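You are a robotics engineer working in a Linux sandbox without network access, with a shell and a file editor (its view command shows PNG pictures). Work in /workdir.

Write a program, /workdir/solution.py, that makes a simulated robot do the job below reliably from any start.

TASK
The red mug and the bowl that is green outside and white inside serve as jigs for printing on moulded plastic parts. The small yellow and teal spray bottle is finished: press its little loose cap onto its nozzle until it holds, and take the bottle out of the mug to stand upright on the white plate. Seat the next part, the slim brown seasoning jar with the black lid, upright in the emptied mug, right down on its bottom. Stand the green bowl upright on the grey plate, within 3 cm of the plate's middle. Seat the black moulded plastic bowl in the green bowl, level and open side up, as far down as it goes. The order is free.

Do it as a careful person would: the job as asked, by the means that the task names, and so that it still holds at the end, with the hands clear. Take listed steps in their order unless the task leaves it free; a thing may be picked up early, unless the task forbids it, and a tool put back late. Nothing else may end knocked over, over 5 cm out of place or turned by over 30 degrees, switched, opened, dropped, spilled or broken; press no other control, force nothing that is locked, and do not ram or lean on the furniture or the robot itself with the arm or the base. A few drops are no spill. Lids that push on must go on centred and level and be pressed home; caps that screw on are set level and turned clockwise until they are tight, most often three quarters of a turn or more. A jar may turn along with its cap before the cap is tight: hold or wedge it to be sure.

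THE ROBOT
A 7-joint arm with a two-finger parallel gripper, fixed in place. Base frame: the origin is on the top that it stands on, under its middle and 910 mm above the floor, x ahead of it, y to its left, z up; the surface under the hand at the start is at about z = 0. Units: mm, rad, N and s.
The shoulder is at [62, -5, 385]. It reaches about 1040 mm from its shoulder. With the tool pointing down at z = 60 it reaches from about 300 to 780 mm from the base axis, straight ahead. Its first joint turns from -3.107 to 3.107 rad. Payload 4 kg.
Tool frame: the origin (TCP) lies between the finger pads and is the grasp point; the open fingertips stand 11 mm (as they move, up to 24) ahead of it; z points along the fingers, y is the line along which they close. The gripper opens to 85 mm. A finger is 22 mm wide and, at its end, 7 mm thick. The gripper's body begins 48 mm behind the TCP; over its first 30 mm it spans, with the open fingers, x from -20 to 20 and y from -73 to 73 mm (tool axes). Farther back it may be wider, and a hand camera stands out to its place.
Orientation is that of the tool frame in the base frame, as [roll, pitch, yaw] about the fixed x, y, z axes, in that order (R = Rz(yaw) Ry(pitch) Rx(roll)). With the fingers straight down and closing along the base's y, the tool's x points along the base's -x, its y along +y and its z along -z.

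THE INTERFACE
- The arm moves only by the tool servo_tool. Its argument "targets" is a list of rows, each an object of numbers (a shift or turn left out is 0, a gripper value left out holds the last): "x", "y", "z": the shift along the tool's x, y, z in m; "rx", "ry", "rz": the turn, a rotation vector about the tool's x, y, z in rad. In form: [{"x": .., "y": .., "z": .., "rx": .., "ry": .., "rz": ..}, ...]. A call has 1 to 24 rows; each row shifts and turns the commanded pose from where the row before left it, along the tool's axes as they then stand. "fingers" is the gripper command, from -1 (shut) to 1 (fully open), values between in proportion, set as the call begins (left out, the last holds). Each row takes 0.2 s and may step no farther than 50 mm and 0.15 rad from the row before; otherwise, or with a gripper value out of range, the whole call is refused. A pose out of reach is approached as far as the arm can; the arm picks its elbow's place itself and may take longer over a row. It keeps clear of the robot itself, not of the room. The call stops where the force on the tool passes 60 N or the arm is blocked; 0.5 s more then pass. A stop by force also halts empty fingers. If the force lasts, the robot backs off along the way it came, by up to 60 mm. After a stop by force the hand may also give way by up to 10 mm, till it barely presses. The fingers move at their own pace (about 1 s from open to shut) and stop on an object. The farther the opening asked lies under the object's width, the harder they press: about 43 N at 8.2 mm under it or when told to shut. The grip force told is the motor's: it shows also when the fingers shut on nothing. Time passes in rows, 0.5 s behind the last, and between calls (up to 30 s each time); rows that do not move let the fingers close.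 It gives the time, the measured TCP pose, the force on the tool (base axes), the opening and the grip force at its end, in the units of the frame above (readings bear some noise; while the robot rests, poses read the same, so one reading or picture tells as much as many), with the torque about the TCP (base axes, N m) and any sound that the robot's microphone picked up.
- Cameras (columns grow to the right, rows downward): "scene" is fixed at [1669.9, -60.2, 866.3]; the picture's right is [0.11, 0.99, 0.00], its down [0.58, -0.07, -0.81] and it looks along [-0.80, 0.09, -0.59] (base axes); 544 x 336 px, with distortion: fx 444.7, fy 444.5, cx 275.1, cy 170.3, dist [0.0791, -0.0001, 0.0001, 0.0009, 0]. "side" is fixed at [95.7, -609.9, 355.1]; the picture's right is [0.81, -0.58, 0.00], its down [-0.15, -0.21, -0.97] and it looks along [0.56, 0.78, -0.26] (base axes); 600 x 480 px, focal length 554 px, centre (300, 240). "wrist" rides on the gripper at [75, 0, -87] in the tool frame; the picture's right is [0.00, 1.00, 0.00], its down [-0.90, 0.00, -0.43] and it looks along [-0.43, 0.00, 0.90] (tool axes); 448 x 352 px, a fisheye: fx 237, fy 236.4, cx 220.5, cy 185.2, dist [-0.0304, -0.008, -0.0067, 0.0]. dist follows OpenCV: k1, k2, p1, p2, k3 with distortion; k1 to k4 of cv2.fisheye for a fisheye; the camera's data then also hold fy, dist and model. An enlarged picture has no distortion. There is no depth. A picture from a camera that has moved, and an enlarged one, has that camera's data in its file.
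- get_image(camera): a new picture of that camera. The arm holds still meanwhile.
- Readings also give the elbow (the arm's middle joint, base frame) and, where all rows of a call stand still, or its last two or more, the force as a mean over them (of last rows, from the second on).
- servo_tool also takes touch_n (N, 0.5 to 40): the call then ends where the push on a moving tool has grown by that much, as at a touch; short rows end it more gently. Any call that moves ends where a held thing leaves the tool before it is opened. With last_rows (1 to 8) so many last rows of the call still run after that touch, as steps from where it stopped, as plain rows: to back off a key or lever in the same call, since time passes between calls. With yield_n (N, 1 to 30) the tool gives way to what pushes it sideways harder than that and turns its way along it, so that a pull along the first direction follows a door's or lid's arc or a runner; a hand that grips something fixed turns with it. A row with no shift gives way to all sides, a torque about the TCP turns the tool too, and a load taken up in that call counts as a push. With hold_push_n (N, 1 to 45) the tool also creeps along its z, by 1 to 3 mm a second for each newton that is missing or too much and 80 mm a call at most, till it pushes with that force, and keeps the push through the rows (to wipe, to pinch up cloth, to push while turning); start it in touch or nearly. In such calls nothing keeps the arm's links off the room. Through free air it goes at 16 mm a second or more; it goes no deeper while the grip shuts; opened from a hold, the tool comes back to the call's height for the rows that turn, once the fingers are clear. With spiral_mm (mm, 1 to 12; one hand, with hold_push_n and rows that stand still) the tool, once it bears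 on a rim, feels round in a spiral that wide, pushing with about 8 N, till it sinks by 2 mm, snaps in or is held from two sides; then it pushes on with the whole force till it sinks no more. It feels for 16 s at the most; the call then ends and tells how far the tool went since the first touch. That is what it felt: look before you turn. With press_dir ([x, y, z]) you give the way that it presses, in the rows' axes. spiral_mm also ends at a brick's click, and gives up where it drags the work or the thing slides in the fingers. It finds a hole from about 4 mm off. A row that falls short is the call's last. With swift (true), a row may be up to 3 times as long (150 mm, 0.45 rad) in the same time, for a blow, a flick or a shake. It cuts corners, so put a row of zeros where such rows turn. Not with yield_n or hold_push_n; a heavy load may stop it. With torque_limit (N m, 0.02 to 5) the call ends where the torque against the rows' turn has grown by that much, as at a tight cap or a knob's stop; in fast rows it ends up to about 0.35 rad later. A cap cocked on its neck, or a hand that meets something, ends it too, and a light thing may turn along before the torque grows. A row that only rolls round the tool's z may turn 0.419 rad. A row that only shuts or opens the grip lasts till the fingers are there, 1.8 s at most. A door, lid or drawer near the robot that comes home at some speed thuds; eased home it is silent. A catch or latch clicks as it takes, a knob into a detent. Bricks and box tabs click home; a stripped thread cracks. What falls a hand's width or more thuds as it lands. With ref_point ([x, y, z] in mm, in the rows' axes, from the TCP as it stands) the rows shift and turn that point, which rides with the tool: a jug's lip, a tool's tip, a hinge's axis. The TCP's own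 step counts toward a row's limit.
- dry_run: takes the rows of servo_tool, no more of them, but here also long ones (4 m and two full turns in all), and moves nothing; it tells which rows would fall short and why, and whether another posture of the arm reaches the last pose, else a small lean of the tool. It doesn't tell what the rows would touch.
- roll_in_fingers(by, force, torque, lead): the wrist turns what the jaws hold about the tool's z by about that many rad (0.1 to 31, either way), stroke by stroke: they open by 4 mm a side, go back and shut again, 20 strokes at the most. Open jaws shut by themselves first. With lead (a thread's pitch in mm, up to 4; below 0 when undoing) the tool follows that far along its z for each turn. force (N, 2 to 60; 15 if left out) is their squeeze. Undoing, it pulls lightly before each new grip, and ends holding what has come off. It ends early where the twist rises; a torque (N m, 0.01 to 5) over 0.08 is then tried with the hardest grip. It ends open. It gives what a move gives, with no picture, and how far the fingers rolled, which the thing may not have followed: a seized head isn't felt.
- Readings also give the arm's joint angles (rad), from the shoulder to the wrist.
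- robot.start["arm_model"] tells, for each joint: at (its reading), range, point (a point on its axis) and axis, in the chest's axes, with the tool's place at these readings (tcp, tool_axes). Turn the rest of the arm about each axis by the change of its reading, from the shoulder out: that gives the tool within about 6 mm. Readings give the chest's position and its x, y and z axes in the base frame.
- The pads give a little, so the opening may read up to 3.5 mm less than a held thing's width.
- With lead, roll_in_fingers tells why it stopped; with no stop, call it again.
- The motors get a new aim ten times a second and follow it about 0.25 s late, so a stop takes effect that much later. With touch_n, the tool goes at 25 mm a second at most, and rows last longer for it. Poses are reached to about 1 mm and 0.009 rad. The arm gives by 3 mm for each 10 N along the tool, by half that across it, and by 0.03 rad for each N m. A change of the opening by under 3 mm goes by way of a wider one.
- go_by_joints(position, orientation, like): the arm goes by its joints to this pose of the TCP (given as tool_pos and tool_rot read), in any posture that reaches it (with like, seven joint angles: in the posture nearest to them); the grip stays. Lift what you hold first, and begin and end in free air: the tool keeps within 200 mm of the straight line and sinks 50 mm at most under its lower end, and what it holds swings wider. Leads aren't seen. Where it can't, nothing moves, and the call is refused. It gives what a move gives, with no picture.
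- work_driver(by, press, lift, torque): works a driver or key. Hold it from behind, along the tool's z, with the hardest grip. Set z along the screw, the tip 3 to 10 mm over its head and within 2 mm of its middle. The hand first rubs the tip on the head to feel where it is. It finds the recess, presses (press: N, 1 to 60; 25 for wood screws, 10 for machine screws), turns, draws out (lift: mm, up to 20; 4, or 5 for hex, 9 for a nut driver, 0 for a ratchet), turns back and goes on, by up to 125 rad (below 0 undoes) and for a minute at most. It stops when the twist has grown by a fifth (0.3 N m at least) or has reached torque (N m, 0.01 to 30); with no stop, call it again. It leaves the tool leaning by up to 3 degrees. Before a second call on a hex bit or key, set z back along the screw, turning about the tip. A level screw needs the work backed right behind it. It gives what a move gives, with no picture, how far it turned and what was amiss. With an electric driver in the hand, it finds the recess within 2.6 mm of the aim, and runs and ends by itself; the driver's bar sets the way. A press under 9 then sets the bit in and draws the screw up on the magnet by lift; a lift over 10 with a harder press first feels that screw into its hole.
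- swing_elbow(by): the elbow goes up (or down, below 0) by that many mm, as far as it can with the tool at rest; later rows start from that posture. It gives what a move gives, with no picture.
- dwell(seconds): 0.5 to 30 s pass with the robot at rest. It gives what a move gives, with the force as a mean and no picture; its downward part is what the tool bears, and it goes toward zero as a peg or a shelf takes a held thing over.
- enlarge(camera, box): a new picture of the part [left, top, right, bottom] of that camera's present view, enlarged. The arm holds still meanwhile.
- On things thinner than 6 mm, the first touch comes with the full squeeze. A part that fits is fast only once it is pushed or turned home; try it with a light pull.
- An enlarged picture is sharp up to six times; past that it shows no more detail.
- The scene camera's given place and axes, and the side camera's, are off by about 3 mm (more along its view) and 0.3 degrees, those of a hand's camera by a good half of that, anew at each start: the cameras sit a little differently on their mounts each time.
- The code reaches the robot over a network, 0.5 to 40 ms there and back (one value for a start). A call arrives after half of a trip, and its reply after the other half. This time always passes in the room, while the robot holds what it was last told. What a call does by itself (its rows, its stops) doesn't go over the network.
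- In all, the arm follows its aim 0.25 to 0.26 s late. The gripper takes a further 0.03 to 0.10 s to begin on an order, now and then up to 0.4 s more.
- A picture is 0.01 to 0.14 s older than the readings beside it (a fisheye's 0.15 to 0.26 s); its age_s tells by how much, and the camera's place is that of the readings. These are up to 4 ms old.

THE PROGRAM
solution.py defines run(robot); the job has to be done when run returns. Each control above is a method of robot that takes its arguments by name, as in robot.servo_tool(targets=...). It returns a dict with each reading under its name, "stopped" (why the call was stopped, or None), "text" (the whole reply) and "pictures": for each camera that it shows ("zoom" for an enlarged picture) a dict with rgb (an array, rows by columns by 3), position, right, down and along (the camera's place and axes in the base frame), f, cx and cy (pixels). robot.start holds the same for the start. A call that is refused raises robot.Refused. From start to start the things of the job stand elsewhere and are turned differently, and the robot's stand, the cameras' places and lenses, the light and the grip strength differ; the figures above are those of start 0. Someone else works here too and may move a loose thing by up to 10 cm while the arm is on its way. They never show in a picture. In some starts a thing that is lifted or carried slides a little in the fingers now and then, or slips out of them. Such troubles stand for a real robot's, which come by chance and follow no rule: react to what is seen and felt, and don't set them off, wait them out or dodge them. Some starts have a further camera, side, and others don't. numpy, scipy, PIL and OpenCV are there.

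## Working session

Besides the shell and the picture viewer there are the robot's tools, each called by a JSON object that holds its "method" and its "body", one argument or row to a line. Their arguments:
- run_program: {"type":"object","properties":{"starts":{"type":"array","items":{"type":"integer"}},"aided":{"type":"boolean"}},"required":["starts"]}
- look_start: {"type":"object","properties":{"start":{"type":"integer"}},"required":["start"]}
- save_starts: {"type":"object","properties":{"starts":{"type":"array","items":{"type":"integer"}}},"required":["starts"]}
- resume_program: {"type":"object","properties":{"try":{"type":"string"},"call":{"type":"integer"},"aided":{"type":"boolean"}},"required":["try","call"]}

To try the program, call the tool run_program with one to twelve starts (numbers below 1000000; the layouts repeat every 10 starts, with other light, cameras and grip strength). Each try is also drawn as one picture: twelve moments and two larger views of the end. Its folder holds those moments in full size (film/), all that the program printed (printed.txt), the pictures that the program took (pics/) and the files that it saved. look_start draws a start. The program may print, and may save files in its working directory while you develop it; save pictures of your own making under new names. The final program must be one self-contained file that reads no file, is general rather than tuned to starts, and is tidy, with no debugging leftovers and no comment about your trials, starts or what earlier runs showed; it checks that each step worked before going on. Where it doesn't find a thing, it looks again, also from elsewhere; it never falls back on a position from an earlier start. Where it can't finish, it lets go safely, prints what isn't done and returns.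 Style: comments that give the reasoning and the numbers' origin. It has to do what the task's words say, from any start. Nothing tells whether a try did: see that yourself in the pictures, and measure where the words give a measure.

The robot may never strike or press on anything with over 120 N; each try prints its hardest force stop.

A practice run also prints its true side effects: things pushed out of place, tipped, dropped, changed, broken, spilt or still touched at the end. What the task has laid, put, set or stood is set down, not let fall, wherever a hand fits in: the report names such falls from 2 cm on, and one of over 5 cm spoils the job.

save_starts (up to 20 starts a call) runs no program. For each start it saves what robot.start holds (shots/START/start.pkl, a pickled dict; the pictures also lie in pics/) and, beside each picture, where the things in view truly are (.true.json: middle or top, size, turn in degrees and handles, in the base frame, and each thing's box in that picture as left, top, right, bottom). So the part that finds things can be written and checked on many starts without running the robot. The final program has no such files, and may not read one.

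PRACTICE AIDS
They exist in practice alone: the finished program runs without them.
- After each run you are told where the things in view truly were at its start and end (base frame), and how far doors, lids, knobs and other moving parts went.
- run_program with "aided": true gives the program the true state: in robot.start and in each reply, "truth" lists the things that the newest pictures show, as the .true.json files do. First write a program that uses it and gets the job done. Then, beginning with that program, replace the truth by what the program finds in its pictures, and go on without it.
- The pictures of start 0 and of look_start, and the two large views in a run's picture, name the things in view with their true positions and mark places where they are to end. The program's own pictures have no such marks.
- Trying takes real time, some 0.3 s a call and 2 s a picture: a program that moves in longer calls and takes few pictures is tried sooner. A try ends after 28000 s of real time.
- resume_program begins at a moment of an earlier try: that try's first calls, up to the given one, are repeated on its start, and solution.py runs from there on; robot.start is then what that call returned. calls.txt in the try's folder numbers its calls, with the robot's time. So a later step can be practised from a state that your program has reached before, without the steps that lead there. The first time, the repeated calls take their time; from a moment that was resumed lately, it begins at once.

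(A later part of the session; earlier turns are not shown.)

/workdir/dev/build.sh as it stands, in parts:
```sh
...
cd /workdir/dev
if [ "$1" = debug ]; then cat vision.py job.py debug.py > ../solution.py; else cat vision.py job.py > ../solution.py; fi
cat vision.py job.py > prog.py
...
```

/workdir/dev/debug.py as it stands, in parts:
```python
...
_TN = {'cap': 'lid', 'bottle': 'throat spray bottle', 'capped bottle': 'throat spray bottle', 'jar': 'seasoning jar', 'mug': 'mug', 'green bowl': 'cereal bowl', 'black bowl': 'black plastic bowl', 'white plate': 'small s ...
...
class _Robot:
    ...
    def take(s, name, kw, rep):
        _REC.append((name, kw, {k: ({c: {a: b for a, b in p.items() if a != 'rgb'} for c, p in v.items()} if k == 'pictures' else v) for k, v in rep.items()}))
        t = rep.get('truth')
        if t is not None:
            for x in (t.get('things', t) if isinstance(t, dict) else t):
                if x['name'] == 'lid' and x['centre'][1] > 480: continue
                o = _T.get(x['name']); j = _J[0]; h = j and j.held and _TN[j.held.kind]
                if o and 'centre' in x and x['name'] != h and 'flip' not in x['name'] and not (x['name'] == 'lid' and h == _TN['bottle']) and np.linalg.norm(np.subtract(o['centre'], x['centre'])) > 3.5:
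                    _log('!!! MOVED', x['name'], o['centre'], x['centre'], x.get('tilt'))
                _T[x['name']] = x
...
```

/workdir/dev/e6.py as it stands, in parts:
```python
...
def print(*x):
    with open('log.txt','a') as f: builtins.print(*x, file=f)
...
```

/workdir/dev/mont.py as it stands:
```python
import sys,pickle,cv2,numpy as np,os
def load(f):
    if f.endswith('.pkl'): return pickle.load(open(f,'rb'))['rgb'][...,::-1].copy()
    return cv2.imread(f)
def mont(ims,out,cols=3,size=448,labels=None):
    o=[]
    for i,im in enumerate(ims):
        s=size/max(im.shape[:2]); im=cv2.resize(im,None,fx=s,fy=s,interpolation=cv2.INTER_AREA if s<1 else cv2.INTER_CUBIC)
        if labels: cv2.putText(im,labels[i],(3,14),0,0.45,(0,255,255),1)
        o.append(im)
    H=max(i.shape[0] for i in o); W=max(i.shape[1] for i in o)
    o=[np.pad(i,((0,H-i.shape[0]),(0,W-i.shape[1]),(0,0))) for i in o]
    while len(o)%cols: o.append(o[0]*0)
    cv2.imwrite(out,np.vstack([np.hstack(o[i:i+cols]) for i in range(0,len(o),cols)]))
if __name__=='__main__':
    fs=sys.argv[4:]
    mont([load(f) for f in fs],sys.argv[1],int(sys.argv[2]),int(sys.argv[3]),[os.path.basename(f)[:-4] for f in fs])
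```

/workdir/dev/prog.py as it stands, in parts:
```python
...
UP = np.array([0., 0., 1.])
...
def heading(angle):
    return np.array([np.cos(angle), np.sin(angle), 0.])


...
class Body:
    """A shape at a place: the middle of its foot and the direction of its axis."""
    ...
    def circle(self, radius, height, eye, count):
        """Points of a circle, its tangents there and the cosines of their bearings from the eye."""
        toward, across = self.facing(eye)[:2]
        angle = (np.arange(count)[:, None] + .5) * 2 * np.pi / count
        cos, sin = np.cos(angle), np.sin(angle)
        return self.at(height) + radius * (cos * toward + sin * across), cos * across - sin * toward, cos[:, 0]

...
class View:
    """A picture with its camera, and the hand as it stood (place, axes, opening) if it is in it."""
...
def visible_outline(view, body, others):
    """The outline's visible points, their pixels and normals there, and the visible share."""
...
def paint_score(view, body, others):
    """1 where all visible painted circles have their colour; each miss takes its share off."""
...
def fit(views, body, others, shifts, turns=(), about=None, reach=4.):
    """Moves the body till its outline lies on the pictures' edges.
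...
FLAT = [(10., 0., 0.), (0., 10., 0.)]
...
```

{"method": "run_program", "body": {
  "starts": [50,51,52,53,56,58],
  "aided": true
}}

```text
start 50: the program ran to its end; ended at 307 s after 217 calls; force stops 0; side effects: seasoning jar is still touched; seasoning lid is still touched; picture: runs/010_start50/film.png
truly, at the start (base frame, mm): throat spray bottle middle [680.0, -70.0, 83.0], turned 0.0 degrees; small serving plate middle [464.0, -74.0, 13.0], turned 4.0 degrees; seasoning jar middle [582.0, 88.0, 63.0], turned 87.0 degrees; mug middle [680.0, -88.0, 48.0], turned -90.0 degrees; cereal bowl middle [850.0, 150.0, 34.0], turned 0.0 degrees; side plate middle [840.0, -40.0, 10.0], turned 0.0 degrees; black plastic bowl middle [712.0, 257.0, 30.0], turned 0.0 degrees; seasoning jar flip lid middle [582.0, 88.0, 130.0], turned to -0.0 degrees (shut 0.0, open 150.0); clear salad tub middle [310.0, 267.0, 43.0], turned 95.0 degrees; spinach leaf middle [340.0, 263.0, 8.0], turned 90.0 degrees; spinach leaf middle [278.0, 196.0, 9.0], turned 21.0 degrees; bag of shredded cheese middle [494.0, 388.0, 54.0]; lid middle [670.0, 50.0, 16.0], turned 0.0 degrees
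truly, at the end (base frame, mm): throat spray bottle middle [465.0, -75.0, 82.0], turned 0.0 degrees; small serving plate middle [464.0, -74.0, 13.0], turned 4.0 degrees; seasoning jar middle [677.0, -67.0, 157.0], turned 67.0 degrees; mug middle [679.0, -87.0, 48.0], turned -89.0 degrees; cereal bowl middle [843.0, -40.0, 40.0], turned -52.0 degrees; side plate middle [840.0, -40.0, 10.0], turned 0.0 degrees; black plastic bowl middle [843.0, -40.0, 64.0], turned -56.0 degrees; seasoning jar flip lid middle [678.0, -66.0, 224.0], turned to 0.2 degrees (shut 0.0, open 150.0); lid middle [465.0, -75.0, 166.0], turned -120.0 degrees; salt canister spout middle [880.0, 279.0, 137.0], turned to -0.0 degrees (shut 0.0, open 60.0); salt canister middle [880.0, 300.0, 69.0], turned 0.0 degrees
truly, parts that move: seasoning jar flip lid turns from 0 (shut) to 150 (open) degrees: -0 at the start, -0 to 0.2 on the way, 0.2 at the end; salt canister spout turns from 0 (shut) to 60 (open) degrees: -0 at the start, -0 to -0 on the way, -0 at the end; egg carton lid turns from 0 (shut) to 165 (open) degrees: 6.9 at the start, 6.9 to 6.9 on the way, 6.9 at the end
EXC ~~~~~~~~~^^^^^^^^^^^^^^
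  File "solution.py", line 1009, in w
    try: r = fn(self, *a, **k)
             ~~^^^^^^^^^^^^^^^
  File "solution.py", line 913, in transfer
    raise Trouble("the %s does not go down into the %s" % (kind, holder))
<run_path>.Trouble: the jar does not go down into the mug

start 51: the program ran to its end; ended at 306 s after 220 calls; force stops 0; side effects: none; picture: runs/010_start51/film.png
truly, at the start (base frame, mm): throat spray bottle middle [680.0, -20.0, 83.0], turned 0.0 degrees; small serving plate middle [499.0, -11.0, 13.0], turned -99.0 degrees; seasoning jar middle [528.0, 200.0, 63.0], turned -132.0 degrees; mug middle [680.0, -38.0, 48.0], turned -90.0 degrees; cereal bowl middle [850.0, 200.0, 34.0], turned 0.0 degrees; side plate middle [840.0, 10.0, 10.0], turned 0.0 degrees; black plastic bowl middle [712.0, 307.0, 30.0], turned 0.0 degrees; seasoning jar flip lid middle [528.0, 200.0, 130.0], turned to -0.0 degrees (shut 0.0, open 150.0); clear salad tub middle [310.0, 317.0, 43.0], turned 95.0 degrees; spinach leaf middle [340.0, 313.0, 8.0], turned 90.0 degrees; spinach leaf middle [278.0, 246.0, 9.0], turned 21.0 degrees; bag of shredded cheese middle [494.0, 438.0, 54.0]
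truly, at the end (base frame, mm): throat spray bottle middle [500.0, -11.0, 82.0], turned 0.0 degrees; small serving plate middle [499.0, -11.0, 13.0], turned -98.0 degrees; seasoning jar middle [676.0, -15.0, 70.0], turned 115.0 degrees; mug middle [677.0, -32.0, 48.0], turned -87.0 degrees; cereal bowl middle [836.0, 15.0, 40.0], turned -50.0 degrees; side plate middle [840.0, 10.0, 10.0], turned 0.0 degrees; black plastic bowl middle [836.0, 15.0, 64.0], turned -52.0 degrees; lid middle [500.0, -11.0, 166.0], turned -79.0 degrees; seasoning jar flip lid middle [676.0, -15.0, 137.0], turned to -0.0 degrees (shut 0.0, open 150.0); spinach leaf middle [278.0, 246.0, 9.0], turned 21.0 degrees; spinach leaf middle [340.0, 313.0, 8.0], turned 90.0 degrees; clear salad tub middle [310.0, 317.0, 43.0], turned 95.0 degrees
truly, parts that move: seasoning jar flip lid turns from 0 (shut) to 150 (open) degrees: -0 at the start, -0 to -0 on the way, -0 at the end; salt canister spout turns from 0 (shut) to 60 (open) degrees: -0 at the start, -0 to -0 on the way, -0 at the end; egg carton lid turns from 0 (shut) to 165 (open) degrees: 6.9 at the start, 6.9 to 6.9 on the way, 6.9 at the end

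start 52: the program ran to its end; ended at 204 s after 201 calls; force stops 0; side effects: throat spray/cap is still touched; picture: runs/010_start52/film.png
truly, at the start (base frame, mm): throat spray bottle middle [730.0, -20.0, 83.0], turned 0.0 degrees; small serving plate middle [335.0, -17.0, 13.0], turned -172.0 degrees; seasoning jar middle [604.0, 231.0, 63.0], turned -104.0 degrees; mug middle [730.0, -38.0, 48.0], turned -90.0 degrees; cereal bowl middle [900.0, 200.0, 34.0], turned 0.0 degrees; side plate middle [890.0, 10.0, 10.0], turned 0.0 degrees; black plastic bowl middle [762.0, 307.0, 30.0], turned 0.0 degrees; seasoning jar flip lid middle [604.0, 231.0, 130.0], turned to -0.0 degrees (shut 0.0, open 150.0); lid middle [720.0, 100.0, 16.0], turned 0.0 degrees; clear salad tub middle [360.0, 317.0, 43.0], turned 95.0 degrees; spinach leaf middle [328.0, 246.0, 9.0], turned 21.0 degrees; spinach leaf middle [390.0, 313.0, 8.0], turned 90.0 degrees; bag of shredded cheese middle [544.0, 438.0, 54.0]; spinach leaf middle [338.0, 398.0, 9.0], turned 160.0 degrees; crumpled clear bag middle [678.0, 437.0, 41.0]
truly, at the end (base frame, mm): throat spray bottle middle [732.0, -19.0, 83.0], turned 0.0 degrees; small serving plate middle [335.0, -17.0, 13.0], turned -172.0 degrees; seasoning jar middle [604.0, 231.0, 63.0], turned -104.0 degrees; mug middle [730.0, -38.0, 47.0], turned -90.0 degrees; cereal bowl middle [900.0, 200.0, 34.0], turned 0.0 degrees; side plate middle [890.0, 10.0, 10.0], turned 0.0 degrees; black plastic bowl middle [762.0, 307.0, 30.0], turned 0.0 degrees; lid middle [734.0, -18.0, 167.0], turned -30.0 degrees; seasoning jar flip lid middle [604.0, 231.0, 130.0], turned to -0.0 degrees (shut 0.0, open 150.0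); salt canister spout middle [930.0, 329.0, 137.0], turned to -0.0 degrees (shut 0.0, open 60.0); salt canister middle [930.0, 350.0, 69.0], turned 0.0 degrees
truly, parts that move: seasoning jar flip lid turns from 0 (shut) to 150 (open) degrees: -0 at the start, -0 to -0 on the way, -0 at the end; salt canister spout turns from 0 (shut) to 60 (open) degrees: -0 at the start, -0 to -0 on the way, -0 at the end
EXC  self.cap_bottle()
    ~~~~~~~~~~~~~~~^^
  File "solution.py", line 1009, in w
    try: r = fn(self, *a, **k)
             ~~^^^^^^^^^^^^^^^
  File "solution.py", line 947, in cap_bottle
    raise Trouble("the cap does not hold on the nozzle")
<run_path>.Trouble: the cap does not hold on the nozzle

start 53: the program ran to its end; ended at 143 s after 85 calls; force stops 0; side effects: none; picture: runs/010_start53/film.png
truly, at the start (base frame, mm): throat spray bottle middle [680.0, -70.0, 83.0], turned 0.0 degrees; small serving plate middle [475.0, -20.0, 13.0], turned -91.0 degrees; seasoning jar middle [542.0, 189.0, 63.0], turned -143.0 degrees; mug middle [680.0, -88.0, 48.0], turned -90.0 degrees; cereal bowl middle [850.0, 150.0, 34.0], turned 0.0 degrees; side plate middle [849.0, -79.0, 10.0], turned 90.0 degrees; black plastic bowl middle [712.0, 257.0, 30.0], turned 0.0 degrees; seasoning jar flip lid middle [542.0, 189.0, 130.0], turned to -0.0 degrees (shut 0.0, open 150.0); lid middle [670.0, 50.0, 16.0], turned 0.0 degrees
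truly, at the end (base frame, mm): throat spray bottle middle [680.0, -70.0, 83.0], turned 0.0 degrees; small serving plate middle [475.0, -20.0, 13.0], turned -91.0 degrees; seasoning jar middle [542.0, 189.0, 63.0], turned -143.0 degrees; mug middle [680.0, -88.0, 48.0], turned -90.0 degrees; cereal bowl middle [850.0, 150.0, 34.0], turned 0.0 degrees; side plate middle [849.0, -79.0, 10.0], turned 90.0 degrees; black plastic bowl middle [712.0, 257.0, 30.0], turned 0.0 degrees; lid middle [670.0, 50.0, 16.0], turned 0.0 degrees; seasoning jar flip lid middle [542.0, 189.0, 130.0], turned to -0.0 degrees (shut 0.0, open 150.0); salt canister spout middle [880.0, 279.0, 137.0], turned to -0.0 degrees (shut 0.0, open 60.0); salt canister middle [880.0, 300.0, 69.0], turned 0.0 degrees; egg middle [768.0, 360.0, 33.0], turned 1.0 degrees; crumpled clear bag middle [628.0, 387.0, 41.0]; bag of shredded cheese middle [494.0, 388.0, 54.0]; spinach leaf middle [340.0, 263.0, 8.0], turned 90.0 degrees; spinach leaf middle [1058.0, 217.0, 63.0], turned -163.0 degrees
truly, parts that move: seasoning jar flip lid turns from 0 (shut) to 150 (open) degrees: -0 at the start, -0 to -0 on the way, -0 at the end; salt canister spout turns from 0 (shut) to 60 (open) degrees: -0 at the start, -0 to -0 on the way, -0 at the end; egg carton lid turns from 0 (shut) to 165 (open) degrees: 6.9 at the start, 6.9 to 6.9 on the way, 6.9 at the end
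EXC 
    self.pick("cap", "bottle")
    ~~~~~~~~~^^^^^^^^^^^^^^^^^
  File "solution.py", line 1009, in w
    try: r = fn(self, *a, **k)
             ~~^^^^^^^^^^^^^^^
  File "solution.py", line 830, in pick
    raise Trouble("no sound grip on the %s" % kind)
<run_path>.Trouble: no sound grip on the cap

start 56: the program ran to its end; ended at 276 s after 224 calls; force stops 0; side effects: seasoning jar is still touched; seasoning lid is still touched; picture: runs/010_start56/film.png
truly, at the start (base frame, mm): throat spray bottle middle [730.0, -20.0, 83.0], turned 0.0 degrees; small serving plate middle [361.0, 8.0, 13.0], turned -170.0 degrees; seasoning jar middle [542.0, 266.0, 63.0], turned -110.0 degrees; mug middle [730.0, -38.0, 48.0], turned -90.0 degrees; cereal bowl middle [900.0, 200.0, 34.0], turned 0.0 degrees; side plate middle [890.0, 10.0, 10.0], turned 0.0 degrees; black plastic bowl middle [716.0, 263.0, 30.0], turned 89.0 degrees; clear salad tub middle [360.0, 317.0, 43.0], turned 95.0 degrees; seasoning jar flip lid middle [542.0, 266.0, 130.0], turned to -0.0 degrees (shut 0.0, open 150.0); spinach leaf middle [338.0, 398.0, 9.0], turned 160.0 degrees; short pepper oil bottle middle [369.0, 606.0, 126.0], turned 50.0 degrees; spinach leaf middle [390.0, 313.0, 8.0], turned 90.0 degrees; spinach leaf middle [328.0, 246.0, 9.0], turned 21.0 degrees; tall pepper oil bottle middle [354.0, 686.0, 173.0], turned 50.0 degrees; bag of shredded cheese middle [544.0, 438.0, 54.0]
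truly, at the end (base frame, mm): throat spray bottle middle [363.0, 9.0, 82.0], turned 0.0 degrees; small serving plate middle [361.0, 8.0, 13.0], turned -170.0 degrees; seasoning jar middle [731.0, -20.0, 138.0], turned -139.0 degrees; mug middle [733.0, -38.0, 48.0], turned -88.0 degrees; cereal bowl middle [893.0, 13.0, 40.0], turned -51.0 degrees; side plate middle [890.0, 10.0, 10.0], turned 0.0 degrees; black plastic bowl middle [893.0, 13.0, 64.0], turned 86.0 degrees; seasoning jar flip lid middle [732.0, -19.0, 205.0], turned to -0.0 degrees (shut 0.0, open 150.0); lid middle [363.0, 9.0, 166.0], turned -79.0 degrees; salt canister spout middle [930.0, 329.0, 137.0], turned to -0.0 degrees (shut 0.0, open 60.0); salt canister middle [930.0, 350.0, 69.0], turned 0.0 degrees
truly, parts that move: seasoning jar flip lid turns from 0 (shut) to 150 (open) degrees: -0 at the start, -0 to -0 on the way, -0 at the end; salt canister spout turns from 0 (shut) to 60 (open) degrees: -0 at the start, -0 to -0 on the way, -0 at the end; egg carton lid turns from 0 (shut) to 165 (open) degrees: 6.9 at the start, 6.9 to 6.9 on the way, 6.9 at the end
EXC ~~~~~~~~~^^^^^^^^^^^^^^
  File "solution.py", line 1009, in w
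    try: r = fn(self, *a, **k)
             ~~^^^^^^^^^^^^^^^
  File "solution.py", line 913, in transfer
    raise Trouble("the %s does not go down into the %s" % (kind, holder))
<run_path>.Trouble: the jar does not go down into the mug

start 58: the program ran to its end; ended at 241 s after 193 calls; force stops 0; side effects: none; picture: runs/010_start58/film.png
truly, at the start (base frame, mm): throat spray bottle middle [680.0, -20.0, 83.0], turned 0.0 degrees; small serving plate middle [510.0, 10.0, 13.0], turned 0.0 degrees; seasoning jar middle [531.0, 176.0, 63.0], turned 128.0 degrees; mug middle [680.0, -38.0, 48.0], turned -90.0 degrees; cereal bowl middle [850.0, 200.0, 34.0], turned 0.0 degrees; side plate middle [840.0, 10.0, 10.0], turned 0.0 degrees; black plastic bowl middle [712.0, 307.0, 30.0], turned 0.0 degrees; seasoning jar flip lid middle [531.0, 176.0, 130.0], turned to -0.0 degrees (shut 0.0, open 150.0)
truly, at the end (base frame, mm): throat spray bottle middle [510.0, 9.0, 82.0], turned 0.0 degrees; small serving plate middle [510.0, 10.0, 13.0], turned 0.0 degrees; seasoning jar middle [678.0, -18.0, 70.0], turned 104.0 degrees; mug middle [678.0, -36.0, 48.0], turned -89.0 degrees; cereal bowl middle [843.0, 9.0, 40.0], turned -51.0 degrees; side plate middle [840.0, 10.0, 10.0], turned 0.0 degrees; black plastic bowl middle [842.0, 8.0, 64.0], turned -49.0 degrees; lid middle [510.0, 9.0, 166.0], turned -79.0 degrees; seasoning jar flip lid middle [678.0, -18.0, 137.0], turned to 0.0 degrees (shut 0.0, open 150.0); spinach leaf middle [278.0, 246.0, 9.0], turned 21.0 degrees; spinach leaf middle [340.0, 313.0, 8.0], turned 90.0 degrees; clear salad tub middle [310.0, 317.0, 43.0], turned 95.0 degrees
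truly, parts that move: seasoning jar flip lid turns from 0 (shut) to 150 (open) degrees: -0 at the start, -0 to 0.1 on the way, 0 at the end; salt canister spout turns from 0 (shut) to 60 (open) degrees: -0 at the start, -0 to -0 on the way, -0 at the end; egg carton lid turns from 0 (shut) to 165 (open) degrees: 6.9 at the start, 6.9 to 6.9 on the way, 6.9 at the end
```

```bash
cd /workdir && cut -c1-200 runs/010_start53/log.txt | head -45; echo; cut -c1-200 runs/010_start52/log.txt | sed -n '14,110p'
```

```text
  1 survey ['white plate', 'grey plate', 'green bowl', 'black bowl', 'bottle', 'mug', 'jar', 'cap']
  2   !!! MOVED spinach leaf [1058.0, 217.0, 63.0] [1065.0, 218.0, 65.0] 5
  2   . servo 6  [701. 100. 302.] F [-0.1, 0.2, 0.2] T [-0.07, 0.02, -0.02] w 85.1  
  3   !!! MOVED spinach leaf [1065.0, 218.0, 65.0] [1058.0, 217.0, 63.0] 3
  3   !!! MOVED spinach leaf [1058.0, 217.0, 63.0] [1065.0, 218.0, 65.0] 5
  4   !!! MOVED spinach leaf [1065.0, 218.0, 65.0] [1058.0, 217.0, 63.0] 3
  4   !!! MOVED spinach leaf [1058.0, 217.0, 63.0] [1065.0, 218.0, 65.0] 5
  5   !!! MOVED spinach leaf [1065.0, 218.0, 65.0] [340.0, 263.0, 8.0] 3
  5   !!! MOVED spinach leaf [340.0, 263.0, 8.0] [278.0, 196.0, 9.0] 6
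  5   . servo 6  [517.8  78.7 327.7] F [-0.3, 0.6, -0.2] T [-0.02, -0.02, 0.0] w 85.1  
  6   !!! MOVED spinach leaf [278.0, 196.0, 9.0] [340.0, 263.0, 8.0] 3
  6   !!! MOVED spinach leaf [340.0, 263.0, 8.0] [278.0, 196.0, 9.0] 6
  7   !!! MOVED spinach leaf [278.0, 196.0, 9.0] [340.0, 263.0, 8.0] 3
  7   !!! MOVED spinach leaf [340.0, 263.0, 8.0] [278.0, 196.0, 9.0] 6
  7   search 'white plate' np.float64(460.0) -> <white plate [479.1 -17.8   0. ] tilt 0.0 sc 0.98 ERR [ 4.1  2.2 -0.5] ttilt 0>
  7   search 'grey plate' np.float64(460.0) -> <grey plate [853.6 -77.5   0. ] tilt 0.0 sc 0.92 ERR [4.6 1.5 0. ] ttilt 0>
  7   search 'green bowl' np.float64(460.0) -> <green bowl [852.7 150.9   6. ] tilt 0.0 sc 0.90 ERR [2.7 0.9 6. ] ttilt 0>
  7   search 'black bowl' np.float64(460.0) -> <black bowl [716.2 259.7   0. ] tilt 0.0 sc 0.89 ERR [ 4.2  2.7 -0.5] ttilt 0>
  7   search 'bottle' np.float64(460.0) -> None
  7   search 'mug' np.float64(460.0) -> <mug [684.2 -68.9   0. ] tilt 0.0 sc 0.72 ERR [ 4.2  0.6 -0.5] ttilt 0>
  7   search 'jar' np.float64(460.0) -> <jar [545.3 190.1   0. ] tilt 0.0 sc 0.72 ERR [3.3 1.1 0. ] ttilt 0>
  7   search 'cap' np.float64(460.0) -> <cap [674.1  51.9   0. ] tilt 0.0 sc 0.85 ERR [4.1 1.9 0. ] ttilt 0>
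  8   . servo 7  [ 661.  -109.7  298.9] F [0.2, -0.2, 0.3] T [-0.01, -0.01, -0.01] w 85.1  
 11   !!! MOVED spinach leaf [278.0, 196.0, 9.0] [340.0, 263.0, 8.0] 3
 11   . servo 10  [618.  209.1 302.1] F [-0.8, 0.1, 0.4] T [-0.01, 0.01, -0.01] w 85.1  
 14   !!! MOVED spinach leaf [340.0, 263.0, 8.0] [278.0, 196.0, 9.0] 6
 14   !!! MOVED spinach leaf [278.0, 196.0, 9.0] [340.0, 263.0, 8.0] 3
 14   . servo 9  [425.5 -20.2 328.7] F [1.1, -0.8, -0.4] T [0.03, 0.0, 0.01] w 85.1  
 15   !!! MOVED spinach leaf [340.0, 263.0, 8.0] [278.0, 196.0, 9.0] 6
 15   !!! MOVED spinach leaf [278.0, 196.0, 9.0] [340.0, 263.0, 8.0] 3
 16   !!! MOVED spinach leaf [340.0, 263.0, 8.0] [278.0, 196.0, 9.0] 6
 16   !!! MOVED spinach leaf [278.0, 196.0, 9.0] [340.0, 263.0, 8.0] 3
 16   search 'bottle' np.float64(460.0) -> <bottle [683.5 -69.2   6. ] tilt 0.0 sc 0.72 ERR [ 3.5  0.8 -1. ] ttilt 0>
 16 cap_bottle
 16   pick 'cap' 'bottle'
 16     plan_grip <cap [674.1  51.9   0. ] tilt 0.0 sc 0.85 ERR [4.1 1.9 0. ] ttilt 0> <cap [683.5 -69.2 149. ] tilt 0.0 sc 0.00 ERR [  13.5 -119.2  149. ] ttilt 0> None -> (array([ 1. , -0.2,  0. ]),
 16     approach 'cap'
 17       !!! MOVED egg [768.0, 360.0, 33.0] [731.0, 391.0, 33.0] 1
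 17       !!! MOVED spinach leaf [340.0, 263.0, 8.0] [1058.0, 217.0, 63.0] 3
 17       . servo 13  [671.8  52.5 217.1] F [0.7, 0.2, -0.4] T [0.01, 0.03, 0.02] w 85.1  
 18       !!! MOVED egg [731.0, 391.0, 33.0] [768.0, 360.0, 33.0] 1
 18       !!! MOVED egg [768.0, 360.0, 33.0] [731.0, 391.0, 33.0] 1
 18       . servo 1 {'fingers': 0.18} [671.7  52.5 217. ] F [-0.2, -0.5, -0.6] T [0.02, 0.0, 0.02] w 50.6  
 19       !!! MOVED egg [731.0, 391.0, 33.0] [768.0, 360.0, 33.0] 1
 19       !!! MOVED egg [768.0, 360.0, 33.0] [731.0, 391.0, 33.0] 1

  7   search 'green bowl' np.float64(460.0) -> <green bowl [901.3 200.4   0. ] tilt 0.0 sc 0.94 ERR [1.3 0.4 0. ] ttilt 0>
  7   search 'black bowl' np.float64(460.0) -> <black bowl [761.9 308.4   0. ] tilt 0.0 sc 0.89 ERR [-0.1  1.4 -0.5] ttilt 0>
  7   search 'bottle' np.float64(460.0) -> <bottle [730.  -22.3   7. ] tilt 0.0 sc 0.60 ERR [-0.  -2.3  0. ] ttilt 0>
  7   search 'mug' np.float64(460.0) -> <mug [729.3 -21.9   0. ] tilt 0.0 sc 0.85 ERR [-0.7 -2.4 -0.5] ttilt 0>
  7   search 'jar' np.float64(460.0) -> <jar [603.5 232.1   0. ] tilt 0.0 sc 0.70 ERR [-0.5  1.1  0. ] ttilt 0>
  7   search 'cap' np.float64(460.0) -> <cap [719.   99.6   0. ] tilt 0.0 sc 0.95 ERR [-1.  -0.4  0. ] ttilt 0>
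  7 cap_bottle
  7   pick 'cap' 'bottle'
  7     plan_grip <cap [719.   99.6   0. ] tilt 0.0 sc 0.95 ERR [-1.  -0.4  0. ] ttilt 0> <cap [730.  -22.3 150. ] tilt 0.0 sc 0.00 ERR [  10.  -122.3  150. ] ttilt 0> None -> (array([ 1. , -0.2,  0. 
  7     approach 'cap'
  8       . servo 12  [717.   99.5 217. ] F [0.9, -0.1, 0.6] T [0.01, -0.01, 0.01] w 85.1  
  9       . servo 1 {'fingers': 0.18} [717.4  99.  217.7] F [0.8, 0.8, -0.6] T [-0.01, 0.0, 0.01] w 50.2  
 11       recognise 'grey plate' -> <grey plate [893.3   8.7   0. ] tilt 0.0 sc 0.94 ERR [ 3.3 -1.3  0. ] ttilt 0>
 11       recognise 'jar' -> <jar [601.  232.6   0. ] tilt 0.0 sc 0.69 ERR [-3.   1.6  0. ] ttilt 0>
 11       recognise 'cap' -> <cap [720.   99.4   0. ] tilt 0.0 sc 0.93 ERR [ 0.  -0.6  0. ] ttilt 0>
 12       !!! MOVED spinach leaf [390.0, 313.0, 8.0] [1108.0, 267.0, 63.0] 3
 12       !!! MOVED spinach leaf [1108.0, 267.0, 63.0] [328.0, 246.0, 9.0] 6
 12       . servo 4  [721.7 100.9  94. ] F [-0.9, 0.5, 0.4] T [-0.02, 0.02, -0.01] w 50.2  
 13       !!! MOVED spinach leaf [328.0, 246.0, 9.0] [390.0, 313.0, 8.0] 3
 13       !!! MOVED spinach leaf [390.0, 313.0, 8.0] [1108.0, 267.0, 63.0] 3
 13       !!! MOVED spinach leaf [1108.0, 267.0, 63.0] [328.0, 246.0, 9.0] 6
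 14       !!! MOVED spinach leaf [328.0, 246.0, 9.0] [390.0, 313.0, 8.0] 3
 14       !!! MOVED spinach leaf [390.0, 313.0, 8.0] [1108.0, 267.0, 63.0] 3
 14       !!! MOVED spinach leaf [1108.0, 267.0, 63.0] [328.0, 246.0, 9.0] 6
 15       !!! MOVED spinach leaf [328.0, 246.0, 9.0] [390.0, 313.0, 8.0] 3
 15       !!! MOVED spinach leaf [390.0, 313.0, 8.0] [1108.0, 267.0, 63.0] 3
 15       !!! MOVED spinach leaf [1108.0, 267.0, 63.0] [328.0, 246.0, 9.0] 6
 15       recognise 'cap' -> <cap [720.3  98.5   0. ] tilt 0.0 sc 0.88 ERR [ 0.3 -1.5  0. ] ttilt 0>
 16       !!! MOVED spinach leaf [328.0, 246.0, 9.0] [390.0, 313.0, 8.0] 3
 16       !!! MOVED spinach leaf [390.0, 313.0, 8.0] [1108.0, 267.0, 63.0] 3
 16       !!! MOVED spinach leaf [1108.0, 267.0, 63.0] [328.0, 246.0, 9.0] 6
 16       . servo 1  [721.2  98.9  92.5] F [0.0, 0.1, -0.9] T [-0.04, 0.02, -0.01] w 50.2  
 17       !!! MOVED spinach leaf [328.0, 246.0, 9.0] [390.0, 313.0, 8.0] 3
 17       !!! MOVED spinach leaf [390.0, 313.0, 8.0] [328.0, 246.0, 9.0] 6
 17       . servo 12 {'touch_n': 6} [719.8  97.4  31.2] F [0.0, 0.1, -0.4] T [0.02, 0.02, -0.01] w 50.2  
 18       !!! MOVED spinach leaf [328.0, 246.0, 9.0] [390.0, 313.0, 8.0] 3
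 18       !!! MOVED spinach leaf [390.0, 313.0, 8.0] [328.0, 246.0, 9.0] 6
 19       !!! MOVED spinach leaf [328.0, 246.0, 9.0] [390.0, 313.0, 8.0] 3
 19       !!! MOVED spinach leaf [390.0, 313.0, 8.0] [328.0, 246.0, 9.0] 6
 19       recognise 'cap' -> <cap [720.3  99.    0. ] tilt 0.0 sc 0.77 ERR [ 0.3 -1.   0. ] ttilt 0>
 20       !!! MOVED spinach leaf [328.0, 246.0, 9.0] [390.0, 313.0, 8.0] 3
 20       !!! MOVED spinach leaf [390.0, 313.0, 8.0] [328.0, 246.0, 9.0] 6
 20       !!! MOVED spinach leaf [328.0, 246.0, 9.0] [1108.0, 267.0, 63.0] 3
 20       . servo 1  [721.3  98.2  32.6] F [0.5, -0.5, -0.5] T [0.01, -0.02, 0.01] w 50.2  
 21       !!! MOVED spinach leaf [1108.0, 267.0, 63.0] [390.0, 313.0, 8.0] 3
 21       !!! MOVED spinach leaf [390.0, 313.0, 8.0] [328.0, 246.0, 9.0] 6
 21       . servo 1  [719.6  98.4  33.2] F [0.1, 0.4, -0.7] T [0.04, 0.0, 0.0] w 50.2  
 21     approach -> True
 22     !!! MOVED spinach leaf [328.0, 246.0, 9.0] [390.0, 313.0, 8.0] 3
 22     !!! MOVED spinach leaf [390.0, 313.0, 8.0] [328.0, 246.0, 9.0] 6
 22     . servo 1 {'fingers': -1.0} [719.6  98.7  33.4] F [0.0, -0.6, 0.3] T [-0.01, 0.0, -0.02] w 23.8  
 22   bring_over 'bottle' np.float64(35.0)
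 23     !!! MOVED spinach leaf [328.0, 246.0, 9.0] [1108.0, 267.0, 63.0] 3
 23     !!! MOVED spinach leaf [1108.0, 267.0, 63.0] [390.0, 313.0, 8.0] 3
 23     !!! MOVED spinach leaf [390.0, 313.0, 8.0] [1115.0, 268.0, 65.0] 5
 23     . servo 5  [722.3  99.5 209. ] F [-0.2, 0.3, -1.5] T [-0.01, -0.01, 0.0] w 23.8  
 24     . servo 13  [728.6 -20.8 226.1] F [0.1, 0.3, 0.3] T [0.02, -0.01, -0.02] w 23.8  
 27     measure_held -> <cap [730.7 -21.8 195.9] tilt 3.5 sc 0.00 ERR [-0.3 -0.8  2.9] ttilt 0> inhand [ 2.   1.1 30.3] axis [-3.5  0.1]
 27     recognise 'bottle' -> <bottle [728.6 -21.2   7. ] tilt 0.0 sc 0.84 ERR [-1.4 -1.2  0. ] ttilt 0>
 28   . dwell 0 {'seconds': 1.0} [728.7 -20.6 226.2] F [0.3, 0.1, 0.1] T [0.02, 0.06, 0.03] w 23.8  
 28   feel_onto_nozzle
 29     . servo 1  [727.5 -19.9 193.8] F [-0.1, 0.4, 0.1] T [0.0, 0.05, -0.01] w 23.8  
 30     . servo 1  [728.7 -21.4 193.1] F [-0.3, -0.4, 2.6] T [0.01, -0.01, -0.01] w 23.8  
 31     . servo 1  [728.3 -20.  193.1] F [-0.6, 0.3, 2.4] T [-0.02, 0.0, -0.04] w 23.8  
 32     . servo 1  [728.3 -20.1 193.2] F [0.1, -0.3, 1.0] T [-0.01, -0.04, 0.0] w 23.8  
 33     . servo 19 {'touch_n': 3} [729.3 -20.1 193. ] F [-0.6, -0.8, 0.3] T [0.04, 0.01, 0.03] w 23.8 stopped in row 5: the force on the tool changed by as much a 
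 34     . servo 1  [728.7 -19.7 197.2] F [0.3, -0.5, -0.5] T [0.04, -0.01, 0.01] w 23.8  
 35     . servo 1  [730.  -20.9 193.7] F [0.0, -0.1, 0.4] T [-0.02, -0.01, 0.0] w 23.8  
 36     . servo 1  [730.  -19.2 192.3] F [1.0, -0.1, -0.7] T [-0.01, -0.03, -0.02] w 23.8  
 37     . servo 1  [729.4 -20.1 194. ] F [-0.4, 0.0, -0.2] T [-0.02, 0.0, 0.0] w 23.8  
 38     . servo 1  [729.5 -20.1 193. ] F [-0.3, 0.0, -0.1] T [-0.02, -0.03, 0.01] w 23.8  
 39     . servo 1  [729.4 -20.2 193.1] F [0.6, -0.1, -0.2] T [0.0, 0.03, -0.01] w 23.8  
 40     . servo 1  [730.2 -19.3 193.3] F [0.6, -0.1, 0.3] T [0.01, 0.0, -0.02] w 23.8  
 41     . servo 1  [728.4 -19.4 193.1] F [-0.4, 0.1, 0.2] T [0.01, 0.01, 0.01] w 23.8  
 42     . servo 19 {'touch_n': 3} [728.1 -19.9 193.1] F [0.5, 0.1, 0.9] T [0.04, -0.02, 0.0] w 23.8 stopped in row 5: the force on the tool changed by as much a 
 43     . servo 1  [727.5 -20.3 196.7] F [0.7, -0.7, -0.2] T [0.01, -0.03, 0.0] w 23.8  
 44     . servo 1  [728.1 -20.1 192.9] F [0.1, 0.5, 0.7] T [-0.03, 0.0, 0.04] w 23.8  
 45     . servo 1  [727.4 -19.3 193.7] F [-0.5, 0.5, -0.2] T [0.03, -0.01, 0.01] w 23.8  
 46     . servo 1  [727.3 -20.8 193.7] F [-0.1, 0.5, 0.3] T [0.01, -0.03, 0.04] w 23.8  
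 47     . servo 1  [726.5 -19.8 193.9] F [-0.1, -1.1, 0.4] T [0.01, -0.01, 0.03] w 23.8  
 48     . servo 1  [727.  -20.  193.1] F [-0.4, -0.1, 0.5] T [-0.03, -0.02, 0.03] w 23.8  
 49     . servo 1  [728.3 -20.  193. ] F [-0.6, 0.2, 0.9] T [-0.01, 0.03, -0.03] w 23.8  
 50     . servo 1  [727.7 -19.4 194.5] F [0.1, -0.4, 0.1] T [0.02, 0.0, 0.0] w 23.8  
 51     . servo 19 {'touch_n': 3} [727.6 -19.5 193.1] F [0.6, -0.7, 0.3] T [0.0, 0.01, -0.01] w 23.8 stopped in row 4: the force on the tool changed by as much a 
 52     . servo 1  [727.1 -19.5 197.3] F [-0.6, -0.3, -1.0] T [0.02, 0.01, -0.01] w 23.8  
 53     . servo 1  [729.4 -18.9 193. ] F [0.6, -1.2, -0.2] T [-0.04, -0.04, -0.01] w 23.8  
 54     . servo 1  [727.7 -18.8 193.6] F [-0.5, 0.4, -0.2] T [-0.01, -0.06, 0.0] w 23.8  
 55     . servo 1  [729.8 -18.8 193.5] F [0.2, -0.1, -0.6] T [0.01, 0.0, 0.0] w 23.8  
 56     . servo 1  [729.  -19.4 193. ] F [0.8, 0.3, 0.2] T [-0.03, 0.06, -0.05] w 23.8  
 57     . servo 1  [728.7 -18.8 193.1] F [-0.3, -0.6, 1.3] T [-0.01, -0.02, 0.02] w 23.8  
 58     . servo 1  [728.7 -18.7 193.1] F [0.4, -0.8, 1.1] T [0.0, 0.0, 0.02] w 23.8  
 59     . servo 1  [729.4 -19.4 192.9] F [0.2, 0.4, 0.7] T [0.0, -0.03, 0.03] w 23.8  
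 60     . servo 19 {'touch_n': 3} [730.4 -20.2 192.9] F [0.3, -0.3, -0.1] T [0.01, 0.01, 0.02] w 23.8 stopped in row 5: the force on the tool changed by as much a 
 61     . servo 1  [729.2 -20.3 198.3] F [-0.3, 0.3, 0.2] T [-0.04, 0.03, 0.0] w 23.8  
 62     . servo 1  [727.8 -20.7 193. ] F [-0.9, 0.0, 0.2] T [0.02, 0.0, -0.02] w 23.8  
 63     . servo 1  [728.5 -21.6 193.1] F [-0.1, 0.9, 0.5] T [-0.03, 0.04, 0.05] w 23.8  
 64     . servo 1  [727.2 -20.5 193.4] F [-0.7, -0.1, 0.2] T [0.0, 0.0, 0.0] w 23.8  
```

```bash
cd /workdir/dev && python3 - <<'E'
s=open('debug.py').read()
s=s.replace("if o and 'centre' in x and","if o and x['name'] in _TN.values() and")
open('debug.py','w').write(s)
E
cat > rec.py <<'E'
from prog import *
import pickle,glob,os,sys
from mont import mont
np.set_printoptions(precision=1,suppress=True,linewidth=200)
TN={'cap':'lid','bottle':'throat spray bottle','capped bottle':'throat spray bottle','jar':'seasoning jar','mug':'mug','green bowl':'cereal bowl','black bowl':'black plastic bowl','white plate':'small serving plate','grey plate':'side plate'}
class Rec:
    def __init__(s,d):
        s.d=d if '/' in d else glob.glob('/workdir/runs/*'+d)[-1]; s.r=pickle.load(open(s.d+'/rec.pkl','rb'))
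    def hand(s,n):
        while 'tool_pos' not in s.r[n][2]: n-=1
        r=s.r[n][2]; return np.array(r['tool_pos']),Rotation.from_euler('xyz',r['tool_rot']).as_matrix(),r['gripper_width']
    def pic(s,n):
        (c,p),=s.r[n][2]['pictures'].items(); p=dict(p); p['rgb']=cv2.imread('%s/pics/%03d_%s.png'%(s.d,n,c))[...,::-1].copy(); return p
    def view(s,n):
        return View(s.pic(n),s.hand(n),s.view(n-1) if s.r[n][0]=='enlarge' else None)
    def pics(s): return [n for n,r in enumerate(s.r) if r[0] in('get_image','enlarge')]
    def truth(s,n):
        T={}
        for r in s.r[:n+1]:
            t=r[2].get('truth') or []
            for x in (t.get('things',t) if isinstance(t,dict) else t):
                if not(x['name']=='lid' and x['centre'][1]>480): T[x['name']]=x
        return T
    def true(s,n,k):
        t=s.truth(n)[TN[k]]; c=np.array(t['centre'],float)-UP*t['size'][2]/2
        if k=='mug': c-=18.5*heading(np.radians(t['yaw']))
        b=Body(k,c); b.ttilt=t['tilt']; return b
def draw(v,bodies,others=(),s=2,gamma=.7,crop=True):
    im=cv2.resize((255*(v.camera['rgb'][...,::-1]/255)**gamma).astype(np.uint8),None,fx=s,fy=s,interpolation=cv2.INTER_CUBIC); P=[]
    for b,c in zip(bodies,[(255,0,255),(0,255,0),(0,128,255),(255,128,0)]*3):
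        for p in visible_outline(v,b,[o for o in others if o.kind!=b.kind])[1]:
            cv2.circle(im,tuple(np.round(((p+.5)*s-.5)*8).astype(int)),10,c,-1,cv2.LINE_AA,3); P.append(p*s)
    if crop and P:
        x0,y0=np.maximum(np.min(P,0).astype(int)-50,0); x1,y1=np.max(P,0).astype(int)+50; im=im[y0:y1,x0:x1]
    return im
E
cd ..; for s in 50 51 53 56 58; do echo == $s; grep -v "MOVED\|\. servo" runs/010_start$s/log.txt | sed -n '11,200p' | grep -A14 "cap_bottle" | cut -c1-170; grep -c . runs/010_start$s/log.txt; grep -B1 -A3 "touch_n': 3\|touch_n': 2" runs/010_start$s/log.txt | grep "touch_n\|dwell" | cut -c1-170 | head -12; done
```

```text
== 50
 16 cap_bottle
 16   pick 'cap' 'bottle'
 16     plan_grip <cap [671.8  51.9   0. ] tilt 0.0 sc 0.88 ERR [1.8 1.9 0. ] ttilt 0> <cap [681.4 -69.2 150. ] tilt 0.0 sc 0.00 ERR [  11.4 -119.2  150. ] ttilt 0> None 
 16     approach 'cap'
 20       recognise 'white plate' -> <white plate [462.1 -74.    0. ] tilt 0.0 sc 0.98 ERR [-1.9 -0.  -0.5] ttilt 0>
 20       recognise 'green bowl' -> <green bowl [851.3 151.7   0. ] tilt 0.0 sc 0.94 ERR [1.3 1.7 0. ] ttilt 0>
 20       recognise 'jar' -> <jar [580.3  88.2   0. ] tilt 0.0 sc 0.62 ERR [-1.7  0.2  0. ] ttilt 0>
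 20       recognise 'cap' -> <cap [669.3  50.7   0. ] tilt 0.0 sc 0.82 ERR [-0.7  0.7  0. ] ttilt 0>
 24       recognise 'cap' -> <cap [670.   50.3   0. ] tilt 0.0 sc 0.79 ERR [-0.   0.3  0. ] ttilt 0>
 28       recognise 'cap' -> None
 29     approach -> False
 29     plan_grip <cap [670.   50.3   0. ] tilt 0.0 sc 0.79 ERR [-0.   0.3  0. ] ttilt 0> <cap [681.4 -69.2 150. ] tilt 0.0 sc 0.00 ERR [  11.4 -119.2  150. ] ttilt 0> No
 29     approach 'cap'
 34       recognise 'white plate' -> <white plate [461.4 -73.7   0. ] tilt 0.0 sc 0.98 ERR [-2.6  0.3 -0.5] ttilt 0>
 34       recognise 'green bowl' -> <green bowl [851.3 151.6   0. ] tilt 0.0 sc 0.94 ERR [1.3 1.6 0. ] ttilt 0>
638
 59     . servo 19 {'touch_n': 3} [681.5 -69.8 192.8] F [-0.3, 0.4, -0.1] T [-0.01, -0.02, -0.01] w 24.6 stopped in row 8: the force on the tool changed by as much a 
 68     . servo 19 {'touch_n': 3} [682.  -69.6 185.2] F [-0.2, -0.1, 1.2] T [-0.01, 0.02, -0.06] w 24.6 stopped in row 15: the force on the tool changed by as much  
 69   . servo 21 {'touch_n': 20} [684.5 -70.  184.2] F [-0.5, -0.3, 1.0] T [-0.04, 0.04, -0.05] w 24.6 stopped in row 17: the force on the tool changed by as much  ['hear
 71   . dwell 0 {'seconds': 1.0} [684.3 -70.1 188.7] F [0.3, 0.1, -2.9] T [-0.02, 0.0, 0.0] w 24.6  
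== 51
 16 cap_bottle
 16   pick 'cap' 'bottle'
 16     plan_grip <cap [669.5 101.7   0. ] tilt 0.0 sc 0.91 ERR [-0.5  1.7  0. ] ttilt 0> <cap [678.7 -17.8 150. ] tilt 0.0 sc 0.00 ERR [   8.7 -117.8  150. ] ttilt 0> No
 16     approach 'cap'
 20       recognise 'grey plate' -> <grey plate [836.8   8.2   0. ] tilt 0.0 sc 0.93 ERR [-3.2 -1.8  0. ] ttilt 0>
 20       recognise 'jar' -> <jar [524. 199.   0.] tilt 0.0 sc 0.68 ERR [-4. -1.  0.] ttilt 0>
 20       recognise 'cap' -> <cap [667.2  98.7   0. ] tilt 0.0 sc 0.80 ERR [-2.8 -1.3  0. ] ttilt 0>
 24       recognise 'cap' -> <cap [668.   98.7   0. ] tilt 0.0 sc 0.85 ERR [-2.  -1.3  0. ] ttilt 0>
 28       recognise 'cap' -> <cap [668.2  99.2   0. ] tilt 0.0 sc 0.31 ERR [-1.8 -0.8  0. ] ttilt 0>
 29     approach -> True
 30   bring_over 'bottle' np.float64(35.0)
 35     measure_held -> <cap [679.3 -17.2 193.9] tilt 0.5 sc 0.00 ERR [-1.6  0.9 -1.1] ttilt 0> inhand [ 0.6 -1.1 34.4] axis [ 0.3 -0.5]
 35     recognise 'bottle' -> <bottle [678.7 -18.8   7. ] tilt 0.0 sc 0.82 ERR [-1.3  1.2  0. ] ttilt 0>
 36   . dwell 0 {'seconds': 1.0} [678.6 -18.4 228.3] F [0.0, -0.3, -0.1] T [0.01, 0.03, -0.04] w 23.9  
 36   feel_onto_nozzle
636
 44     . servo 19 {'touch_n': 3} [678.2 -19.6 185.4] F [0.0, -0.2, 0.7] T [-0.01, -0.02, 0.0] w 23.9 stopped in row 17: the force on the tool changed by as much  
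 45   . servo 21 {'touch_n': 20} [679.2 -18.9 184.3] F [0.3, -0.4, 1.0] T [-0.02, 0.09, -0.02] w 23.9 stopped in row 17: the force on the tool changed by as much  ['heard
 47   . dwell 0 {'seconds': 1.0} [678.1 -19.  189.2] F [-0.3, 0.1, -1.7] T [0.03, -0.01, -0.02] w 23.9  
== 53
 16 cap_bottle
 16   pick 'cap' 'bottle'
 16     plan_grip <cap [674.1  51.9   0. ] tilt 0.0 sc 0.85 ERR [4.1 1.9 0. ] ttilt 0> <cap [683.5 -69.2 149. ] tilt 0.0 sc 0.00 ERR [  13.5 -119.2  149. ] ttilt 0> None 
 16     approach 'cap'
 20       recognise 'jar' -> <jar [541.5 191.6   0. ] tilt 0.0 sc 0.69 ERR [-0.5  2.6  0. ] ttilt 0>
 20       recognise 'cap' -> <cap [669.7  53.2   0. ] tilt 0.0 sc 0.44 ERR [-0.3  3.2  0. ] ttilt 0>
 24       recognise 'cap' -> <cap [670.4  52.3   0. ] tilt 0.0 sc 0.75 ERR [0.4 2.3 0. ] ttilt 0>
 28       recognise 'cap' -> None
 29     approach -> False
 29     plan_grip <cap [670.4  52.3   0. ] tilt 0.0 sc 0.75 ERR [0.4 2.3 0. ] ttilt 0> <cap [683.5 -69.2 149. ] tilt 0.0 sc 0.00 ERR [  13.5 -119.2  149. ] ttilt 0> None 
 29     approach 'cap'
 34       recognise 'green bowl' -> <green bowl [849.8 152.1   0. ] tilt 0.0 sc 0.95 ERR [-0.2  2.1  0. ] ttilt 0>
 34       recognise 'jar' -> <jar [541.1 191.5   0. ] tilt 0.0 sc 0.67 ERR [-0.9  2.5  0. ] ttilt 0>
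 34       recognise 'cap' -> <cap [669.2  53.1   0. ] tilt 0.0 sc 0.60 ERR [-0.8  3.1  0. ] ttilt 0>
 38       recognise 'cap' -> <cap [669.9  52.6   0. ] tilt 0.0 sc 0.61 ERR [-0.1  2.6  0. ] ttilt 0>
--
 85 cap_bottle RAISES Trouble('no sound grip on the cap')
 85 Traceback (most recent call last):
  File "solution.py", line 1026, in run
    try: job.run()
         ~~~~~~~^^
  File "solution.py", line 952, in run
    self.cap_bottle()
    ~~~~~~~~~~~~~~~^^
  File "solution.py", line 1009, in w
    try: r = fn(self, *a, **k)
             ~~^^^^^^^^^^^^^^^
  File "solution.py", line 931, in cap_bottle
    self.pick("cap", "bottle")
    ~~~~~~~~~^^^^^^^^^^^^^^^^^
  File "solution.py", line 1009, in w
    try: r = fn(self, *a, **k)
             ~~^^^^^^^^^^^^^^^
  File "solution.py", line 830, in pick
    raise Trouble("no sound grip on the %s" % kind)
<run_path>.Trouble: no sound grip on the cap

 85 END cpu 53 [('cap', (array([670.,  50.,  16.]), 16.0, 0)), ('bottle', (array([680., -70.,  83.]), 76.0, 0)), ('capped bottle', (array([680., -70.,  83.]), 76.0, 0)), 
262
== 56
668
 35     . servo 19 {'touch_n': 3} [727.2 -20.2 192.2] F [0.1, 0.6, 0.2] T [0.0, -0.01, 0.03] w 24.0 stopped in row 8: the force on the tool changed by as much a 
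 39     . servo 19 {'touch_n': 3} [729.1 -20.6 185.1] F [-0.8, -0.2, 0.8] T [-0.03, 0.01, -0.04] w 24.0 stopped in row 15: the force on the tool changed by as much  
 40   . servo 21 {'touch_n': 20} [730.  -20.7 183.8] F [-1.1, 0.9, -0.3] T [-0.06, 0.15, 0.0] w 24.0 stopped in row 18: the force on the tool changed by as much  ['heard:
 42   . dwell 0 {'seconds': 1.0} [729.2 -21.3 189. ] F [-0.6, -1.4, -1.8] T [0.0, -0.02, -0.02] w 24.0  
== 58
561
 35     . servo 19 {'touch_n': 3} [678.4 -19.8 185.2] F [0.6, 0.2, 0.8] T [0.0, 0.01, 0.02] w 23.7 stopped in row 13: the force on the tool changed by as much  
 36   . servo 21 {'touch_n': 20} [678.7 -19.6 184.1] F [-0.6, 0.0, 0.1] T [0.02, 0.05, 0.02] w 23.7 stopped in row 16: the force on the tool changed by as much  ['heard: 
 38   . dwell 0 {'seconds': 1.0} [678.  -19.7 189.3] F [-0.5, 0.2, -1.4] T [0.0, 0.02, 0.0] w 23.7  
```

```bash
cd /workdir/dev && python3 - <<'E'
from rec import *
r=Rec('010_start58'); print({k:v for k,v in r.r[38][2].items() if k not in('truth','text')}); print(r.r[38][2]['text'][-300:])
ims=[];lab=[]
for run,n in (('010_start53',20),('010_start53',24),('010_start53',28),('010_start50',28),('010_start52',26),('010_start52',27),('010_start51',35),('010_start56',27)):
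    r=Rec(run); v=r.view(n); b=r.true(n,'cap'); b=fit([v],b,[],FLAT); ims.append(draw(v,[b],s=4 if not v.enlarged else 2)); lab.append('%s %d %.2f paint %.2f'%(run[-2:],n,b.score,paint_score(v,b,[])))
mont(ims,'/tmp/m.png',4,450,lab)
E
```

```text
{'stopped': None, 't': 72.8, 'tool_pos': [678.0, -19.7, 189.3], 'tool_rot': [3.138, -0.011, -0.004], 'ft_force': [-0.5, 0.2, -1.4], 'mean force': [0.02, 0.08, -2.06], 'torque': [0.0, 0.02, 0.0], 'gripper_width': 23.7, 'grasp_force': 25.8, 'joint angles': [-0.068, 0.92, -0.077, 1.119, 0.072, 1.093, -0.016], 'elbow': [394.0, -27.3, 638.4], 'chest position': [0.1, 0.1, 384.8], 'chest axes': [[1.0, 0.0, 0.0], [0.0, 1.0, 0.0], [0.0, 0.0, 1.0]], 'pictures': {}}
, 0.2, -1.4]
mean force: [0.02, 0.08, -2.06]
torque: [0.0, 0.02, 0.0]
gripper_width: 23.7
grasp_force: 25.8
joint angles: [-0.068, 0.92, -0.077, 1.119, 0.072, 1.093, -0.016]
elbow: [394.0, -27.3, 638.4]
chest position: [0.1, 0.1, 384.8]
chest axes: [[1.0, 0.0, 0.0], [0.0, 1.0, 0.0], [0.0, 0.0, 1.0]][ WARN:0@1.381] global loadsave.cpp:275 findDecoder imread_('/workdir/runs/010_start53/pics/024_zoom.png'): can't open/read file: check file path/integrity
Traceback (most recent call last):
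  File "<stdin>", line 5, in <module>
  File "/workdir/dev/rec.py", line 15, in view
    return View(s.pic(n),s.hand(n),s.view(n-1) if s.r[n][0]=='enlarge' else None)
                ~~~~~^^^
  File "/workdir/dev/rec.py", line 13, in pic
    (c,p),=s.r[n][2]['pictures'].items(); p=dict(p); p['rgb']=cv2.imread('%s/pics/%03d_%s.png'%(s.d,n,c))[...,::-1].copy(); return p
                                                              ~~~~~~~~~~~~~~~~~~~~~~~~~~~~~~~~~~~~~~~~~~~^^^^^^^^^^
TypeError: 'NoneType' object is not subscriptable
```

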